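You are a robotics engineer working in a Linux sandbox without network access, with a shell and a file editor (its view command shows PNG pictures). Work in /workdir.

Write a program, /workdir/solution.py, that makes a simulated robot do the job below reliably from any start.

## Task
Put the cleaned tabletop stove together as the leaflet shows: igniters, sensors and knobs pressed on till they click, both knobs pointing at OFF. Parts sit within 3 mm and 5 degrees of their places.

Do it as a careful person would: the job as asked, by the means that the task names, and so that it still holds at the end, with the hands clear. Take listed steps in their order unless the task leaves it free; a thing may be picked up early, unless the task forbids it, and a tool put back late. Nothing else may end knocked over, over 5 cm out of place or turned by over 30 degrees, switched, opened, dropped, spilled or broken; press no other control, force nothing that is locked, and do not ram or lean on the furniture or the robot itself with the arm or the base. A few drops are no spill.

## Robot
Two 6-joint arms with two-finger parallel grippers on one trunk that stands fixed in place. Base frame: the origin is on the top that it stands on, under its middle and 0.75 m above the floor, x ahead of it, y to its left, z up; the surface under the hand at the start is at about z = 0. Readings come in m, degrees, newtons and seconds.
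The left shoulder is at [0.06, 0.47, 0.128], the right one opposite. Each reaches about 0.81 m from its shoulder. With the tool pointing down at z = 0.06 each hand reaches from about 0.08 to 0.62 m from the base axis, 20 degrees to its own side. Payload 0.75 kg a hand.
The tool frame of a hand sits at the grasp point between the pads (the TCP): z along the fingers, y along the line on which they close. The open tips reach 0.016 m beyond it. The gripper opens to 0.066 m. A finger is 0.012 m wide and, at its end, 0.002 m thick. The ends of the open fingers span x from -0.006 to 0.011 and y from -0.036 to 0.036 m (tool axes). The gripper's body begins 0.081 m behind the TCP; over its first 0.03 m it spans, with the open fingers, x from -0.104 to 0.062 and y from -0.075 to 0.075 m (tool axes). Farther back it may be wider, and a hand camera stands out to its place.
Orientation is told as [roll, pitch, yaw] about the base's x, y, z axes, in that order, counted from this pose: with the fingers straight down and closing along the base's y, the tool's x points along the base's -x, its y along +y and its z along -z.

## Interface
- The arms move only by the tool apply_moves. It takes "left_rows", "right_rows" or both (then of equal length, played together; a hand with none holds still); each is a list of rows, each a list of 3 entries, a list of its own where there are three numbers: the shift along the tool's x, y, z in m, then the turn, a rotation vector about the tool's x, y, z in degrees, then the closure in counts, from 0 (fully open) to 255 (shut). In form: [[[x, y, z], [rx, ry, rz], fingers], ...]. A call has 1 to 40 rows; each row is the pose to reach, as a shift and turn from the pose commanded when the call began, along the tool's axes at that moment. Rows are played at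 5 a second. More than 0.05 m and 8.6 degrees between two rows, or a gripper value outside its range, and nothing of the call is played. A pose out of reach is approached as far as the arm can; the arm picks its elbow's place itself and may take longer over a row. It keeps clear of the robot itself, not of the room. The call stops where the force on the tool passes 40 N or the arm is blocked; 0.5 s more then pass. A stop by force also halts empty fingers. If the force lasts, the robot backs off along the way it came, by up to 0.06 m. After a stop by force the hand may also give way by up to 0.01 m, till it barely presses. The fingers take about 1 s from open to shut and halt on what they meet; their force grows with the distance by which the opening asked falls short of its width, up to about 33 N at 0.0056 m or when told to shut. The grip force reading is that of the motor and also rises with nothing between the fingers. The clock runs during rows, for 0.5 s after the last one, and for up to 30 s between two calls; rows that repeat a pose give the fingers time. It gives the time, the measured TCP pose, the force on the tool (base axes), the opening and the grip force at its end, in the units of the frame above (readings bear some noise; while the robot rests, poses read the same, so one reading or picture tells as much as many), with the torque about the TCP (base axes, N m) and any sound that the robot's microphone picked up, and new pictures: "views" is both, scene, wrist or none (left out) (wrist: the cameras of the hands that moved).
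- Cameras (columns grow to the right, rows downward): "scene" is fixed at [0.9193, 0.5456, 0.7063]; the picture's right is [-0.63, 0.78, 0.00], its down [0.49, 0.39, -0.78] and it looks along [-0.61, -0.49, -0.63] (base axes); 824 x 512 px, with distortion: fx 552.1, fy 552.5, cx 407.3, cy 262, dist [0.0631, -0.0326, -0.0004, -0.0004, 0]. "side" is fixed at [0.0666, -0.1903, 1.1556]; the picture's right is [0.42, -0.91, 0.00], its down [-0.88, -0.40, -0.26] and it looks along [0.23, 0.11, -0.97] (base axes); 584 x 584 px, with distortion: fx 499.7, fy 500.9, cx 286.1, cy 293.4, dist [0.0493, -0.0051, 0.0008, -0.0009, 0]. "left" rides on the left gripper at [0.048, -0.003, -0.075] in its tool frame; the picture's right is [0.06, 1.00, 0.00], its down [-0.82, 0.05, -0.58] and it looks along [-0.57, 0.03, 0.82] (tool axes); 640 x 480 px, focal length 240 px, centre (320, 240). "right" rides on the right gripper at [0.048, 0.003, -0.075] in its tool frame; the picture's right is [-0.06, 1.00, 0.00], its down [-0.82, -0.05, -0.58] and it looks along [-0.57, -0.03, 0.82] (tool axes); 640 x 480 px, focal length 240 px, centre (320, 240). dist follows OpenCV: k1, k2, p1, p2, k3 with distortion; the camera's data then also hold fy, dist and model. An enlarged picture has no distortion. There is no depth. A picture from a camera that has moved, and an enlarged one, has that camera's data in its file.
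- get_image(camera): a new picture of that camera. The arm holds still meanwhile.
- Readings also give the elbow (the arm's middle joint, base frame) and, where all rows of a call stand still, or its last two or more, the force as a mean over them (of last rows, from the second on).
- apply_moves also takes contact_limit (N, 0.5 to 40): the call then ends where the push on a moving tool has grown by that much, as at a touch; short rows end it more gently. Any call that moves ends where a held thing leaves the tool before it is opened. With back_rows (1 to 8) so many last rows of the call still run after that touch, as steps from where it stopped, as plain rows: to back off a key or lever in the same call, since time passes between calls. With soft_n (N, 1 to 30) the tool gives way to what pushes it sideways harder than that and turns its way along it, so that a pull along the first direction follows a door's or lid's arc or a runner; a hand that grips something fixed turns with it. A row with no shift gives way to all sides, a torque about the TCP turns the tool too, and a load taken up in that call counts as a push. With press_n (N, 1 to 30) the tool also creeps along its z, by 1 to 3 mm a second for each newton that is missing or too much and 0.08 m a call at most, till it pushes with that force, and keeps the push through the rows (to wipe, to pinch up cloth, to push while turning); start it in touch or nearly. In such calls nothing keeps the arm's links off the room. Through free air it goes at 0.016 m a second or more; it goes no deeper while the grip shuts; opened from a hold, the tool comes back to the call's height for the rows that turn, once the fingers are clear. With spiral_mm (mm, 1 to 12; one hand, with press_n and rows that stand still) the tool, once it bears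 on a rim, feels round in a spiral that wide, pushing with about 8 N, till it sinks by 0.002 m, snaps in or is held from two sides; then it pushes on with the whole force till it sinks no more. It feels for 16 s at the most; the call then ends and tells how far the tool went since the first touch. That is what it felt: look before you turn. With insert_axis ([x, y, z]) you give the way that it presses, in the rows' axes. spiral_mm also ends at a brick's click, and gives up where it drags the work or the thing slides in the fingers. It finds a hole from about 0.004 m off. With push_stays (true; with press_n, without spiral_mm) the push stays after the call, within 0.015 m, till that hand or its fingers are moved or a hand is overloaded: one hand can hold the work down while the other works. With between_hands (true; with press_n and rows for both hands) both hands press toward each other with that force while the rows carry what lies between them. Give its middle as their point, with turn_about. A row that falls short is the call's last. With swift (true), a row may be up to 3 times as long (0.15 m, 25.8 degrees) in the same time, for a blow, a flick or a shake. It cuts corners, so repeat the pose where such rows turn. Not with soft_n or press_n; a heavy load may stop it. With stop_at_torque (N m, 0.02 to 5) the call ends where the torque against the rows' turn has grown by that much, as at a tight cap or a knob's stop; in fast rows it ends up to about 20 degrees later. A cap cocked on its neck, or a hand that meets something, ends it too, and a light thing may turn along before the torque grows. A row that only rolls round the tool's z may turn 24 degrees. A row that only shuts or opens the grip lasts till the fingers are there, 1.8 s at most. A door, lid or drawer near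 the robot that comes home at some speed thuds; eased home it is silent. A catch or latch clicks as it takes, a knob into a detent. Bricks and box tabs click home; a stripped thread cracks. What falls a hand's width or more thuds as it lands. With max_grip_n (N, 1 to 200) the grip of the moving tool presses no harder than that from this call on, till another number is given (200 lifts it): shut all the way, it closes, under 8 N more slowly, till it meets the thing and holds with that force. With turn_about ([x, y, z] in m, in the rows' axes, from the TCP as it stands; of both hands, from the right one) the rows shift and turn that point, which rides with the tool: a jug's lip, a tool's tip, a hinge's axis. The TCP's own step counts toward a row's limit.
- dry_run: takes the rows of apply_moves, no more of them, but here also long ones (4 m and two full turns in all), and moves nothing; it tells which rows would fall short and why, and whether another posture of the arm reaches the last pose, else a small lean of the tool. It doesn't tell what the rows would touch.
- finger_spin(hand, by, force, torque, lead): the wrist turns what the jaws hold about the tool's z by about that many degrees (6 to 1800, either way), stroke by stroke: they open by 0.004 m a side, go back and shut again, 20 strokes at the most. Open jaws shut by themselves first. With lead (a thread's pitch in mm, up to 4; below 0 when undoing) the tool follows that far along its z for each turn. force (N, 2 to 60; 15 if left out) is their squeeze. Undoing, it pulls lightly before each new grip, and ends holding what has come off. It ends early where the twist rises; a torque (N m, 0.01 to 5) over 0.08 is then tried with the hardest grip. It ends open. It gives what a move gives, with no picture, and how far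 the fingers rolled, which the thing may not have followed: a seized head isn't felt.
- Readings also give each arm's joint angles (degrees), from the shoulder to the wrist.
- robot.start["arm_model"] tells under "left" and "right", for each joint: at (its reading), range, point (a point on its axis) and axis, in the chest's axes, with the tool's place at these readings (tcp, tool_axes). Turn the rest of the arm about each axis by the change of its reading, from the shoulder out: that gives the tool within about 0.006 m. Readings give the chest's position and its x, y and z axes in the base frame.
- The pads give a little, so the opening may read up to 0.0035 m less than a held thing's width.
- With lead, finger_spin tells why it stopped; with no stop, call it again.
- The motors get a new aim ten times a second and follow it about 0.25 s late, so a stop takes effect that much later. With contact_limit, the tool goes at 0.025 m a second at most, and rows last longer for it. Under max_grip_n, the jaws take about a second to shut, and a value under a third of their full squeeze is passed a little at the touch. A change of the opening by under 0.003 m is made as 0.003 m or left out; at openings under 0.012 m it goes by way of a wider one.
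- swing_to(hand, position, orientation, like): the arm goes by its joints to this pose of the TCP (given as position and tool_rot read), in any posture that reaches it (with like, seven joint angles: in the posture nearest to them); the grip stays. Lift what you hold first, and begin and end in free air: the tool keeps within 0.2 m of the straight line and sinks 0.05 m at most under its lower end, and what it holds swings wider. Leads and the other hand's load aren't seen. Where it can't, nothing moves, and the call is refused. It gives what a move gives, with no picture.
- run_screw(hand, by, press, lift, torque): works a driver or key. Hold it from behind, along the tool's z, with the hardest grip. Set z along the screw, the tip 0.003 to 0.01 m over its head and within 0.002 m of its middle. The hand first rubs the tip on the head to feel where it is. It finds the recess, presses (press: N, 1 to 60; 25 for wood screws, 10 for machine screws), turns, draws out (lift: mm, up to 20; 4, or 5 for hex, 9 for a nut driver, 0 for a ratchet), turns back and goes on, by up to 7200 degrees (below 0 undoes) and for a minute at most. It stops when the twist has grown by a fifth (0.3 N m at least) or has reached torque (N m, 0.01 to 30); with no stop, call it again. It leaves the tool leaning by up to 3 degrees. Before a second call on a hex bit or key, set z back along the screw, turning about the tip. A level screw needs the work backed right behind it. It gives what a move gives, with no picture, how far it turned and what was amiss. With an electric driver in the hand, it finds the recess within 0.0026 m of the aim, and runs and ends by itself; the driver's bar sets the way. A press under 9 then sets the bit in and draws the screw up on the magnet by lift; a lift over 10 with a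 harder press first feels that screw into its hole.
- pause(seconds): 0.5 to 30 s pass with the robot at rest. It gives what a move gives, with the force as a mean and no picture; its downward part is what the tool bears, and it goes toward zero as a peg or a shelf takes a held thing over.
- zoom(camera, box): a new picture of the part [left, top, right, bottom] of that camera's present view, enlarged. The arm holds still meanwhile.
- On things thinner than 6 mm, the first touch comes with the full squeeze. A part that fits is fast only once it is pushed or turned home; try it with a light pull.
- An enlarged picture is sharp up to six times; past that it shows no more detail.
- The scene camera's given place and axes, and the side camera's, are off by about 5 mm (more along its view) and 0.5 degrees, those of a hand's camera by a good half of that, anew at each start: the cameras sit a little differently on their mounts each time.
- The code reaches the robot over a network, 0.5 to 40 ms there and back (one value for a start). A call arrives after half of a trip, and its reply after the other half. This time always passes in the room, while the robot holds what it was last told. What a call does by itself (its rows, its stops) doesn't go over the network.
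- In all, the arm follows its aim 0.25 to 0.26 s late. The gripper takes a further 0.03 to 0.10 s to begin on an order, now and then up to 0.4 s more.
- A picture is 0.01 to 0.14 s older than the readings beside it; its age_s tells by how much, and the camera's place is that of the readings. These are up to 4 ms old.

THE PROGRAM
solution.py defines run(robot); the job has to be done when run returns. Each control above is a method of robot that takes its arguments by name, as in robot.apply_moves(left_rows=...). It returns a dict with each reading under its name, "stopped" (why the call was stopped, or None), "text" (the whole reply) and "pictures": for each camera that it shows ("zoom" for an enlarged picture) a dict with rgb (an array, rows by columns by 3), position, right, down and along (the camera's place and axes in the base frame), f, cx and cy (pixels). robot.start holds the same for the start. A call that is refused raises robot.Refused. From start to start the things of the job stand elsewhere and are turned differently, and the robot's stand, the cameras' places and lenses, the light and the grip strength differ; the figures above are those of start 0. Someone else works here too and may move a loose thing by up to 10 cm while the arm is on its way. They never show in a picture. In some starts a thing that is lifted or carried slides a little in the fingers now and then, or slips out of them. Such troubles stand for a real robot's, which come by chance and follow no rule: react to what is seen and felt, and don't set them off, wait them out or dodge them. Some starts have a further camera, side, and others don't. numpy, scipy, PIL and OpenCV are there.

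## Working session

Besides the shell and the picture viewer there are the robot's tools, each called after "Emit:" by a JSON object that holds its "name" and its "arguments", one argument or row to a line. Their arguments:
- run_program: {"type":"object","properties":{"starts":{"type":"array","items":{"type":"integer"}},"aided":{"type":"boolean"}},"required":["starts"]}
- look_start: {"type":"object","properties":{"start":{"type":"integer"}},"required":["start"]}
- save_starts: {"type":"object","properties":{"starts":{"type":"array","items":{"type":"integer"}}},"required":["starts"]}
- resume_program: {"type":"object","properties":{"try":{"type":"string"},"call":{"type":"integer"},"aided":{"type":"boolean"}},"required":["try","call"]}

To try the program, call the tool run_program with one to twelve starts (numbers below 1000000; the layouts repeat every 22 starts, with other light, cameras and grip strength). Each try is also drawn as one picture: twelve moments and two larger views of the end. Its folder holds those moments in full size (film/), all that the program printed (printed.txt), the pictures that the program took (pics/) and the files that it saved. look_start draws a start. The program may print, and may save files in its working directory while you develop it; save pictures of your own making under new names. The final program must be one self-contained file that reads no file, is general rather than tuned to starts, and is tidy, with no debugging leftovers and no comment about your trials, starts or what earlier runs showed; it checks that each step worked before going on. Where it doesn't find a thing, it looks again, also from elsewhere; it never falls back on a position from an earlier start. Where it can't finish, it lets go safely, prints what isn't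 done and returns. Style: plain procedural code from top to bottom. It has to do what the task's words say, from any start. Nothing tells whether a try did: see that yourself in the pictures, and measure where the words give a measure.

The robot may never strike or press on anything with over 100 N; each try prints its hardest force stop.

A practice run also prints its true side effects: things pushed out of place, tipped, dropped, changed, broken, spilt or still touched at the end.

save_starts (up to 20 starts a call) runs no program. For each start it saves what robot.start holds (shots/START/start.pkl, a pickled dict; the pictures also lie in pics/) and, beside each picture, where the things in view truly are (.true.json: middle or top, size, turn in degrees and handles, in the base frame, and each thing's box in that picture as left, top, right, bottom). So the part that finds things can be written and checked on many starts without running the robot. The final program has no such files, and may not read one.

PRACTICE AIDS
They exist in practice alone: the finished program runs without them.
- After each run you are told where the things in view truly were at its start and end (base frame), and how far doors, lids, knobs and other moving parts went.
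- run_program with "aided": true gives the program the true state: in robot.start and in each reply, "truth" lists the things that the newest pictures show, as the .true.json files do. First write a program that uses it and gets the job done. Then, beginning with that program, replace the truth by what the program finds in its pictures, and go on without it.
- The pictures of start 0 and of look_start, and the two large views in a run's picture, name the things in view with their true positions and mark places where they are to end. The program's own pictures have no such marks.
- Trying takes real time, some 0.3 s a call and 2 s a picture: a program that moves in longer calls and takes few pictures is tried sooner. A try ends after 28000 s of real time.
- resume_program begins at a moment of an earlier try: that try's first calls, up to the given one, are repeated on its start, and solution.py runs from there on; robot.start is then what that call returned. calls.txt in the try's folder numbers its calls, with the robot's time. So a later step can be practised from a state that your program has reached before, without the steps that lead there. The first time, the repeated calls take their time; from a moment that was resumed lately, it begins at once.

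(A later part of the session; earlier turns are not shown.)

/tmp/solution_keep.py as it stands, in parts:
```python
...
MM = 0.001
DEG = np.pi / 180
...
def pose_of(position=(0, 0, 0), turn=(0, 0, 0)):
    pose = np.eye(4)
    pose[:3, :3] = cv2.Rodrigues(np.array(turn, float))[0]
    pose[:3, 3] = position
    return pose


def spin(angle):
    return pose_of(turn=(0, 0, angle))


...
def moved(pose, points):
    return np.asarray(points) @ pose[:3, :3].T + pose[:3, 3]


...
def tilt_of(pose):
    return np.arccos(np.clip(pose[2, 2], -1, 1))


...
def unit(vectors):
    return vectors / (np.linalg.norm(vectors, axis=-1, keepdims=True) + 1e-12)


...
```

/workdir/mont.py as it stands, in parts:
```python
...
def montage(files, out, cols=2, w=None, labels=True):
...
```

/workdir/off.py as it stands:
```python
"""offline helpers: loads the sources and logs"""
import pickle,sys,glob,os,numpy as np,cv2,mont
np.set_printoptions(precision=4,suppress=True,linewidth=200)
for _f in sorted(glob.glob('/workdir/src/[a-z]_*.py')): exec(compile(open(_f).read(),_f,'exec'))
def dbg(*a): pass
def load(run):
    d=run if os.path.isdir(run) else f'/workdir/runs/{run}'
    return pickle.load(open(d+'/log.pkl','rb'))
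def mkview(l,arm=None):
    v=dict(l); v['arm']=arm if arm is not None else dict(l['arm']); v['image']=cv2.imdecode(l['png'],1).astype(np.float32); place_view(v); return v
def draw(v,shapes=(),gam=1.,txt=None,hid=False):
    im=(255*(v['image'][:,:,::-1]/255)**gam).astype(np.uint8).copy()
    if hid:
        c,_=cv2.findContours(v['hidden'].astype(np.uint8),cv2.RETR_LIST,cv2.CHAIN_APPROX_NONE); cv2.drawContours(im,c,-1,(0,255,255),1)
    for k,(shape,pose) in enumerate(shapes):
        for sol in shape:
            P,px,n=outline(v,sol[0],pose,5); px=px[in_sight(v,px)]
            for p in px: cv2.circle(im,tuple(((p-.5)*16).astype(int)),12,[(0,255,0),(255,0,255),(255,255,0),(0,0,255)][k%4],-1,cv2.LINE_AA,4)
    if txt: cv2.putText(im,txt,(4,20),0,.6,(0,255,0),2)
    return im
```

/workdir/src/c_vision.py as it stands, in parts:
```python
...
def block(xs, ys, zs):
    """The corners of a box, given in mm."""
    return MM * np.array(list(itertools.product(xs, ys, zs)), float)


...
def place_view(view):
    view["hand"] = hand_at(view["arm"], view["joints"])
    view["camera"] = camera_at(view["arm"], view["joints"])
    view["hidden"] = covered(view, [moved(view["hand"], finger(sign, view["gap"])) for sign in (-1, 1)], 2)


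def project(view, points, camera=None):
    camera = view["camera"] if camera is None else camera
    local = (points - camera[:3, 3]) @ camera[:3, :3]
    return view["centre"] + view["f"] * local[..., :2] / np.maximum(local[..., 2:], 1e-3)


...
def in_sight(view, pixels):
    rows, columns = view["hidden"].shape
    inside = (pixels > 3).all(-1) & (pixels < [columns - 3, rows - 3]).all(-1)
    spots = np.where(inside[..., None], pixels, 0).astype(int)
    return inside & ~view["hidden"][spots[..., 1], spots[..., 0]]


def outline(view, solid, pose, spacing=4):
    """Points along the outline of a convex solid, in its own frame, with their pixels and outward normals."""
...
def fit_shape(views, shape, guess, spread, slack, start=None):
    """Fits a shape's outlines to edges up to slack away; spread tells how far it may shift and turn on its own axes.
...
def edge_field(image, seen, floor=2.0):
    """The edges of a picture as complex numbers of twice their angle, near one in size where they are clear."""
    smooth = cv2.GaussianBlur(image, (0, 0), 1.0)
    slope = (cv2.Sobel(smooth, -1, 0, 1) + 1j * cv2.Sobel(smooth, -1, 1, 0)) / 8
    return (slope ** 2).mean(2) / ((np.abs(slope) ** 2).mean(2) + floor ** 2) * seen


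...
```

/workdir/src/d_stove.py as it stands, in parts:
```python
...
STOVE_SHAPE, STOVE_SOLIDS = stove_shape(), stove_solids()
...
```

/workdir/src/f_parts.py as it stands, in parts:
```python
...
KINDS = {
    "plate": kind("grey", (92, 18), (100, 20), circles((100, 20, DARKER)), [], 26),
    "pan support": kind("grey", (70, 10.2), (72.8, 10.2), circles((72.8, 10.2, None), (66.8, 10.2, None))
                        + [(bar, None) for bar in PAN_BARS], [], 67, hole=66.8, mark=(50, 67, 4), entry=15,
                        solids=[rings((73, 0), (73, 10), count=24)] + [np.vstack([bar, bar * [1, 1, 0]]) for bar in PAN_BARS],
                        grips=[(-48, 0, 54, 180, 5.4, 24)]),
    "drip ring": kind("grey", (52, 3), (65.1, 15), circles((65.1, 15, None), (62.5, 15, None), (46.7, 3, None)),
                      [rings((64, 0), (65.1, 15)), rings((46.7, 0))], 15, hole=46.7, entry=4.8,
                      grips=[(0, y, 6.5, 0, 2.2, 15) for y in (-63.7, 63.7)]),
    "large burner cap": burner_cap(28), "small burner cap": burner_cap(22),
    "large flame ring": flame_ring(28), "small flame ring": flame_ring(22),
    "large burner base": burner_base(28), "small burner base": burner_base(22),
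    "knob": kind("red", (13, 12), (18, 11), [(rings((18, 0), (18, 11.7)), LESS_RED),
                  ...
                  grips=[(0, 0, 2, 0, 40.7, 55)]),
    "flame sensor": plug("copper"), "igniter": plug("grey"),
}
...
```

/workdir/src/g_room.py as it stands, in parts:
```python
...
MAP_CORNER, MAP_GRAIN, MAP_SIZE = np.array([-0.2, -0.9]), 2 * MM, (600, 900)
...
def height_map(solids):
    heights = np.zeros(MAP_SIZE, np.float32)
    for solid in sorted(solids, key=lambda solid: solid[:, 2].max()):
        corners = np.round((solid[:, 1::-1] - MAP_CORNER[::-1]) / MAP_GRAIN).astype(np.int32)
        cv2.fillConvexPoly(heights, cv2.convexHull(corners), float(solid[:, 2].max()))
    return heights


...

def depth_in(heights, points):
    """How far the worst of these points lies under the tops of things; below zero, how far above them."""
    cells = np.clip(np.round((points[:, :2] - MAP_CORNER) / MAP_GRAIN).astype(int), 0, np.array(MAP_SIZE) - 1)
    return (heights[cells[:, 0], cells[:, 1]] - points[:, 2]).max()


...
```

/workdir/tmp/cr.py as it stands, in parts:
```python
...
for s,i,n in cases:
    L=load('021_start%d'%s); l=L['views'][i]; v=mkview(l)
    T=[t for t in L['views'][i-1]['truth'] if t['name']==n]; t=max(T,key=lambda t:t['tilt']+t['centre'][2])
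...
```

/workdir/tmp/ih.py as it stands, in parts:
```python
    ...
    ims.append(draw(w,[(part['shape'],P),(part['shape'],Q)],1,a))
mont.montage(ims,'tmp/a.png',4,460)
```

```bash
cd /workdir && cat > src/h_fallen.py <<'EOF'
# ---------------------------------------------------------------- parts that have fallen

def shape_facing(part, pose, view):
    """The outlines that a part shows to a camera: those of its top, or those of its sides and underside."""
    facing = pose[:3, 2] @ unit(view["camera"][:3, 3] - pose[:3, 3])
    return part["sides"] if part["sides"] and facing < 0.6 else part["shape"]


def ways_to_lie(part):
    """Poses in all the ways that a part may lie, with its middle over the origin and its lowest point at height zero."""
    for tilt in np.arange(0, 181 if part["sides"] else 61, 15) * DEG:
        for azimuth in np.linspace(0, 2 * np.pi, 1 + int(23 * np.sin(tilt)), endpoint=False):
            for turn in np.linspace(0, 2 * np.pi / part["mark"][2], 6, endpoint=False) if part["mark"] else [0]:
                pose = spin(azimuth) @ pose_of(turn=(0, tilt, 0)) @ spin(turn)
                points = moved(pose, np.vstack([solid for solid, _ in part["sides"]] or part["solids"]))
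                yield pose_of((*-points.mean(0)[:2], -points[:, 2].min())) @ pose


def edge_scores(view, shape, pose, shifts):
    """For each shift of a shape from this pose, how well its outline runs along the edges of a picture."""
    points, _, normals = (np.concatenate(column) for column in zip(*[outline(view, solid, pose) for solid, _ in shape]))
    few = slice(None, None, 1 + len(points) // 64)
    pixels = project(view, shifts[:, None] + moved(pose, points[few])).astype(np.float32)
    field = cv2.remap(view["field"], pixels, None, cv2.INTER_NEAREST)
    twice = (normals[few, 1] + 1j * normals[few, 0]) ** 2
    return (field[..., 0] @ twice.real + field[..., 1] @ twice.imag) / len(twice)


def detect_fallen(world, views, thing, spot):
    """The best fit of a part in any pose within reach of a spot, as two pictures from different sides show it."""
    part = KINDS[thing["name"]]
    for view in views:
        field = edge_field(view["image"], ~view["hidden"])
        blur = 2 * MM * view["f"] / np.linalg.norm(view["camera"][:3, 3] - spot)
        view["field"] = cv2.GaussianBlur(np.dstack([field.real, field.imag]).astype(np.float32), (0, 0), blur)
    steps = np.arange(-90, 91, 4.5)
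    shifts = block(steps, steps, (0, 11, 22, 36)) + [spot[0], spot[1], 0]
    shifts[:, 2] += heights_at(height_map([moved(world["stove"], STOVE_SOLIDS[0])]), shifts)
    guesses = []
    for lie in ways_to_lie(part):
        pose = pose_of(spot) @ lie
        scores = sum(edge_scores(view, shape_facing(part, pose, view), pose, shifts - spot) for view in views)
        guesses.append((scores.max(), pose_of(shifts[scores.argmax()]) @ lie))
    fits = []
    for score, guess in sorted(guesses, key=lambda guess: -guess[0])[:30]:
        for slack in (5 * MM, 2 * MM):
            spread = [slack] * 3 + [12 * DEG] * 2 + [8 * DEG if part["mark"] else 1e-6]
            guess, share = fit_shape(views, shape_facing(part, guess, views[0]), guess, spread, slack)
        fits.append((guess, share, score))
    return sorted(fits, key=lambda fit: -fit[1])
EOF
python3 - <<'EOF'
def sub(f,a,b,n=1):
    s=open(f).read(); assert s.count(a)==n,(f,a,s.count(a)); open(f,'w').write(s.replace(a,b))
sub('/workdir/src/g_room.py','''def depth_in(heights, points):
    """How far the worst of these points lies under the tops of things; below zero, how far above them."""
    cells = np.clip(np.round((points[:, :2] - MAP_CORNER) / MAP_GRAIN).astype(int), 0, np.array(MAP_SIZE) - 1)
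    return (heights[cells[:, 0], cells[:, 1]] - points[:, 2]).max()
''','''def heights_at(heights, points):
    cells = np.clip(np.round((points[:, :2] - MAP_CORNER) / MAP_GRAIN).astype(int), 0, np.array(MAP_SIZE) - 1)
    return heights[cells[:, 0], cells[:, 1]]


def depth_in(heights, points):
    """How far the worst of these points lies under the tops of things; below zero, how far above them."""
    return (heights_at(heights, points) - points[:, 2]).max()
''')
EOF
cat > tmp/ff.py <<'EOF'
import sys,time; sys.path.insert(0,'/workdir')
from off import *
cases=[(23,55,'large burner base'),(38,63,'small burner base'),(26,62,'large burner base'),(26,68,'small burner base'),(26,74,'large flame ring'),(26,229,'knob'),(23,49,'drip ring'),(25,54,'drip ring'),(26,209,'pan support'),(22,30,'flame sensor'),(26,38,'igniter'),(31,41,'igniter'),(39,29,'flame sensor'),(39,35,'igniter'),(39,41,'igniter'),(25,68,'large flame ring'),(26,28,'flame sensor'),(31,47,'igniter'),(31,69,'large burner base'),(26,84,'large burner cap')]
if len(sys.argv)>1: cases=[cases[int(a)] for a in sys.argv[1:]]
ims=[]; rng=np.random.default_rng(0)
for s,i,n in cases:
    L=load('021_start%d'%s); T=[t for t in L['views'][i-1]['truth'] if t['name'].replace('stove ','')==n]; t=max(T,key=lambda t:t['tilt']+t['centre'][2]*(-1 if (s,i)==(31,47) else 1)-(100 if (s,i)==(31,47) and t['tilt'] else 0)); c=np.array(t['centre'])
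    views=[mkview(L['views'][k]) for k in(i-2,i)]
    if not all(in_sight(v,project(v,c+.03*np.array([[1,1,0],[-1,-1,0],[1,-1,0],[-1,1,0]]))).all() for v in views) or n in('drip ring','pan support'): views=[mkview(L['views'][k]) for k in(i-3,i-1)]
    l=L['views'][i]; world=dict(stove=l['stove'],things=l['things']); t0=time.time()
    fits=detect_fallen(world,views,dict(name=n),np.array([*(c[:2]+rng.normal(0,.02,2)),.04]))
    H=KINDS[n]['solids'][0][:,2].max() if n!='pan support' else .067
    mid=lambda p: moved(p,(0,0,H/2))
    out=[];
    for p,sh,sc in fits:
        if not any(np.linalg.norm(mid(p)-mid(q))<.004 and p[:3,2]@q[:3,2]>.95 for q,_,_ in out): out.append((p,sh,sc))
    print(s,i,n,'tilt',t['tilt'],'%.1fs'%(time.time()-t0),' | '.join('%.2f sc%.2f d%s t%d'%(sh,sc,np.round((mid(p)-c)/MM).astype(int),tilt_of(p)/DEG) for p,sh,sc in out[:3]),flush=True)
    v=views[0]; p=project(v,c); R=int(v['f']*(.1 if n in('drip ring','pan support') else .05)/np.linalg.norm(v['camera'][:3,3]-c)); k=300/(2*R)
    z=dict(v,image=cv2.warpAffine(v['image'],np.array([[k,0,150-k*p[0]+k/2-.5],[0,k,150-k*p[1]+k/2-.5]]),(300,300),flags=cv2.INTER_CUBIC).clip(0,255),f=v['f']*k,centre=(v['centre']-p)*k+150); place_view(z)
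    ims.append(draw(z,[(shape_facing(KINDS[n],q,v),q) for q,_,_ in out[:1]],1,'%d/%d %.2f'%(s,i,out[0][1])))
mont.montage(ims,'tmp/a.png',5,300)
EOF
python3 tmp/ff.py
```

```text
23 55 large burner base tilt 180 7.1s 0.77 sc0.88 d[ 2 -1 -1] t179 | 0.72 sc0.95 d[ 3 -2  3] t167 | 0.42 sc0.65 d[-2  0  0] t54
38 63 small burner base tilt 152 7.8s 0.75 sc1.04 d[-1 -1  0] t149 | 0.53 sc0.94 d[-3  2  5] t161 | 0.45 sc0.87 d[-5 -7 -2] t166
26 62 large burner base tilt 48 6.7s 0.60 sc0.62 d[-3  3 -1] t49 | 0.44 sc0.67 d[-4 -3 11] t168 | 0.43 sc0.56 d[-12 -11  11] t118
26 68 small burner base tilt 16 6.3s 0.84 sc0.98 d[-2  3 -2] t16 | 0.48 sc0.82 d[0 9 0] t46 | 0.46 sc0.94 d[-4  9 -2] t35
26 74 large flame ring tilt 90 6.0s 0.51 sc0.74 d[ -1 -43  44] t89 | 0.50 sc0.70 d[  8 -52  52] t82 | 0.48 sc0.65 d[ -48 -106   57] t132
26 229 knob tilt 90 24.7s 0.54 sc0.67 d[11 -1  0] t85 | 0.48 sc0.65 d[ 55 -25  51] t166 | 0.44 sc0.65 d[9 1 5] t85
23 49 drip ring tilt 33 7.2s 0.87 sc0.62 d[-3 -2 -1] t33 | 0.60 sc0.63 d[-1  0 -4] t148 | 0.55 sc0.54 d[-2  5 -4] t25
25 54 drip ring tilt 27 6.8s 0.60 sc0.47 d[ -2 -12 -10] t29 | 0.57 sc0.41 d[-5 -4  8] t21 | 0.47 sc0.46 d[  7 -10 -21] t21
26 209 pan support tilt 9 14.2s 0.42 sc0.63 d[  5  -2 -10] t0 | 0.36 sc0.70 d[  6  -6 -10] t2 | 0.35 sc0.56 d[ 75 -77  31] t60
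22 30 flame sensor tilt 91 5.6s 0.80 sc0.73 d[ 3 -2 -3] t93 | 0.63 sc0.76 d[ 0 -5  8] t130 | 0.62 sc0.93 d[ 6 -4 -4] t162
26 38 igniter tilt 90 6.5s 0.87 sc0.56 d[-3  3 -1] t90 | 0.53 sc0.78 d[-15 -32  10] t148 | 0.52 sc0.60 d[-15  10   5] t163
31 41 igniter tilt 60 5.3s 0.81 sc0.62 d[5 1 1] t54 | 0.63 sc0.59 d[ 5  4 -7] t123 | 0.60 sc0.60 d[ 2 -2 -4] t107
39 29 flame sensor tilt 90 5.9s 0.75 sc0.64 d[0 0 0] t86 | 0.69 sc0.60 d[-1 -2  1] t68 | 0.67 sc0.60 d[-7  2 14] t133
39 35 igniter tilt 74 5.6s 0.96 sc0.76 d[-1  1  0] t69 | 0.85 sc0.71 d[0 0 7] t98 | 0.84 sc0.73 d[-1  6 11] t152
39 41 igniter tilt 90 6.0s 0.86 sc0.56 d[-1  0 -1] t88 | 0.63 sc0.56 d[-1  0  0] t114 | 0.56 sc0.60 d[ 0  0 -5] t120
25 68 large flame ring tilt 0 6.1s 0.93 sc1.30 d[-4 -5 -1] t1 | 0.74 sc1.14 d[-2 -7  1] t47 | 0.69 sc1.17 d[-3 -6  8] t167
26 28 flame sensor tilt 0 5.8s 0.89 sc0.63 d[-3  2  0] t0 | 0.65 sc0.60 d[19 31 -4] t150 | 0.59 sc0.57 d[17 30  0] t24
31 47 igniter tilt 0 5.6s 0.52 sc0.65 d[ 55 -56   6] t143 | 0.49 sc0.50 d[ 89  93 -11] t103 | 0.48 sc0.55 d[ 70 -49  11] t36
31 69 large burner base tilt 0 6.8s 0.94 sc1.07 d[ 4  1 -1] t0 | 0.68 sc1.03 d[11 -7  8] t78 | 0.65 sc0.98 d[ 8 -4  8] t69
26 84 large burner cap tilt 0 5.5s 1.00 sc1.60 d[-3  3  1] t3 | 0.73 sc1.02 d[-4  3  2] t41 | 0.65 sc0.95 d[-3  3  3] t172
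```

View /workdir/tmp/a.png

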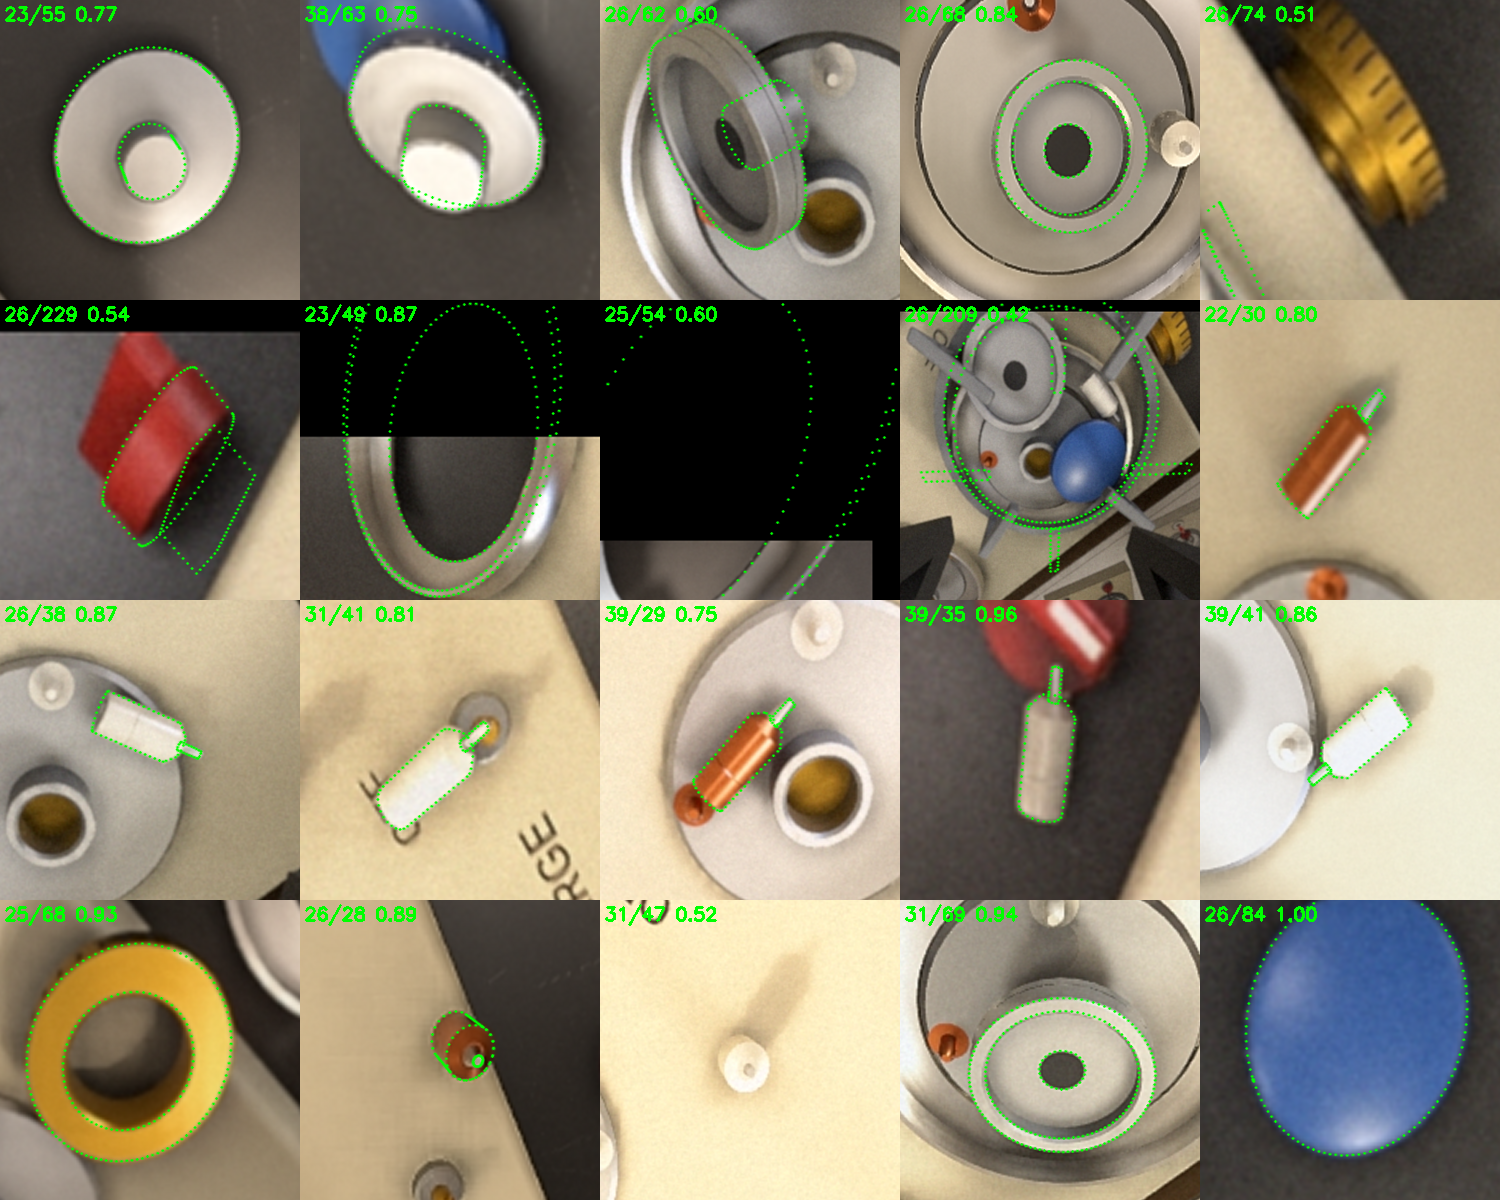

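```bash
cd /workdir && grep -c "in hand" runs/02[23]*/dbg.txt | awk -F: '{s+=$2}END{print s}'; grep -H "in hand [0-9]* 0.45" runs/02[23]*/dbg.txt; grep -h "in hand" runs/02[23]*/dbg.txt | awk '{print $5}' | sort -n | head -20 | tr '\n' ' '; python3 - <<'EOF'
import sys; sys.path.insert(0,'/workdir')
from off import *
L=load('021_start26'); ims=[]
for i in (226,228):
    v=mkview(L['views'][i]); c=np.array([0.249, 0.071, 0.017]); p=project(v,c); ims.append(cv2.resize(cv2.getRectSubPix(draw(v,gam=.7),(70,70),tuple(map(float,p))),(420,420),interpolation=cv2.INTER_CUBIC))
L=load('023_start70')
for l in L['views']:
    if l['tag']=='knob' and l['caller']=='take' and len(ims)<6:
        v=mkview(l); t=[t for t in l['things'] if t['name']=='knob' and not t['fitted']]; t=min(t,key=lambda t:np.linalg.norm(t['pose'][:3,3]-v['hand'][:3,3]))
        p=project(v,moved(t['pose'],(0,0,.012))); R=int(v['f']*.028/np.linalg.norm(v['camera'][:3,3]-t['pose'][:3,3])); ims.append(cv2.resize(cv2.getRectSubPix(draw(v,[(KINDS['knob']['sides'],t['pose'])],gam=.7),(2*R,2*R),tuple(map(float,p))),(420,420),interpolation=cv2.INTER_CUBIC))
for l in L['views'][14:24]:
    v=mkview(l)
    for t in L['views'][40]['things']:
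        if t['name']=='knob' and len(ims)<9:
            p=project(v,moved(t['pose'],(0,0,.012)))
            if in_sight(v,p): R=int(v['f']*.032/np.linalg.norm(v['camera'][:3,3]-t['pose'][:3,3])); ims.append(cv2.resize(cv2.getRectSubPix(draw(v,[(KINDS['knob']['sides'],t['pose'])],gam=.7),(2*R,2*R),tuple(map(float,p))),(420,420),interpolation=cv2.INTER_CUBIC))
mont.montage(ims,'tmp/a.png',3,420)
EOF
```

```text
495
runs/022_start45/dbg.txt:163 in hand 38 0.45 1 [0. 0. 0.] [0. 0. 0.] 0.0109
runs/022_start45/dbg.txt:217 in hand 46 0.45 1 [0. 0. 0.] [0. 0. 0.] 0.0024
runs/022_start46/dbg.txt:66 in hand 26 0.45 1 [0. 0. 0.] [0. 0. 0.] 0.0108
runs/022_start50/dbg.txt:121 in hand 34 0.45 1 [0. 0. 0.] [0. 0. 0.] 0.0109
runs/022_start53/dbg.txt:182 in hand 43 0.45 1 [0. 0. 0.] [0. 0. 0.] 0.0025
runs/022_start60/dbg.txt:221 in hand 50 0.45 1 [0. 0. 0.] [0. 0. 0.] 0.0022
runs/022_start61/dbg.txt:220 in hand 47 0.45 1 [0. 0. 0.] [0. 0. 0.] 0.0024
runs/023_start66/dbg.txt:255 in hand 52 0.45 1 [0. 0. 0.] [0. 0. 0.] 0.0022
runs/023_start71/dbg.txt:215 in hand 47 0.45 1 [0. 0. 0.] [0. 0. 0.] 0.0023
0.45 0.45 0.45 0.45 0.45 0.45 0.45 0.45 0.45 0.49 0.5 0.51 0.52 0.53 0.53 0.56 0.56 0.56 0.57 0.57 
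```

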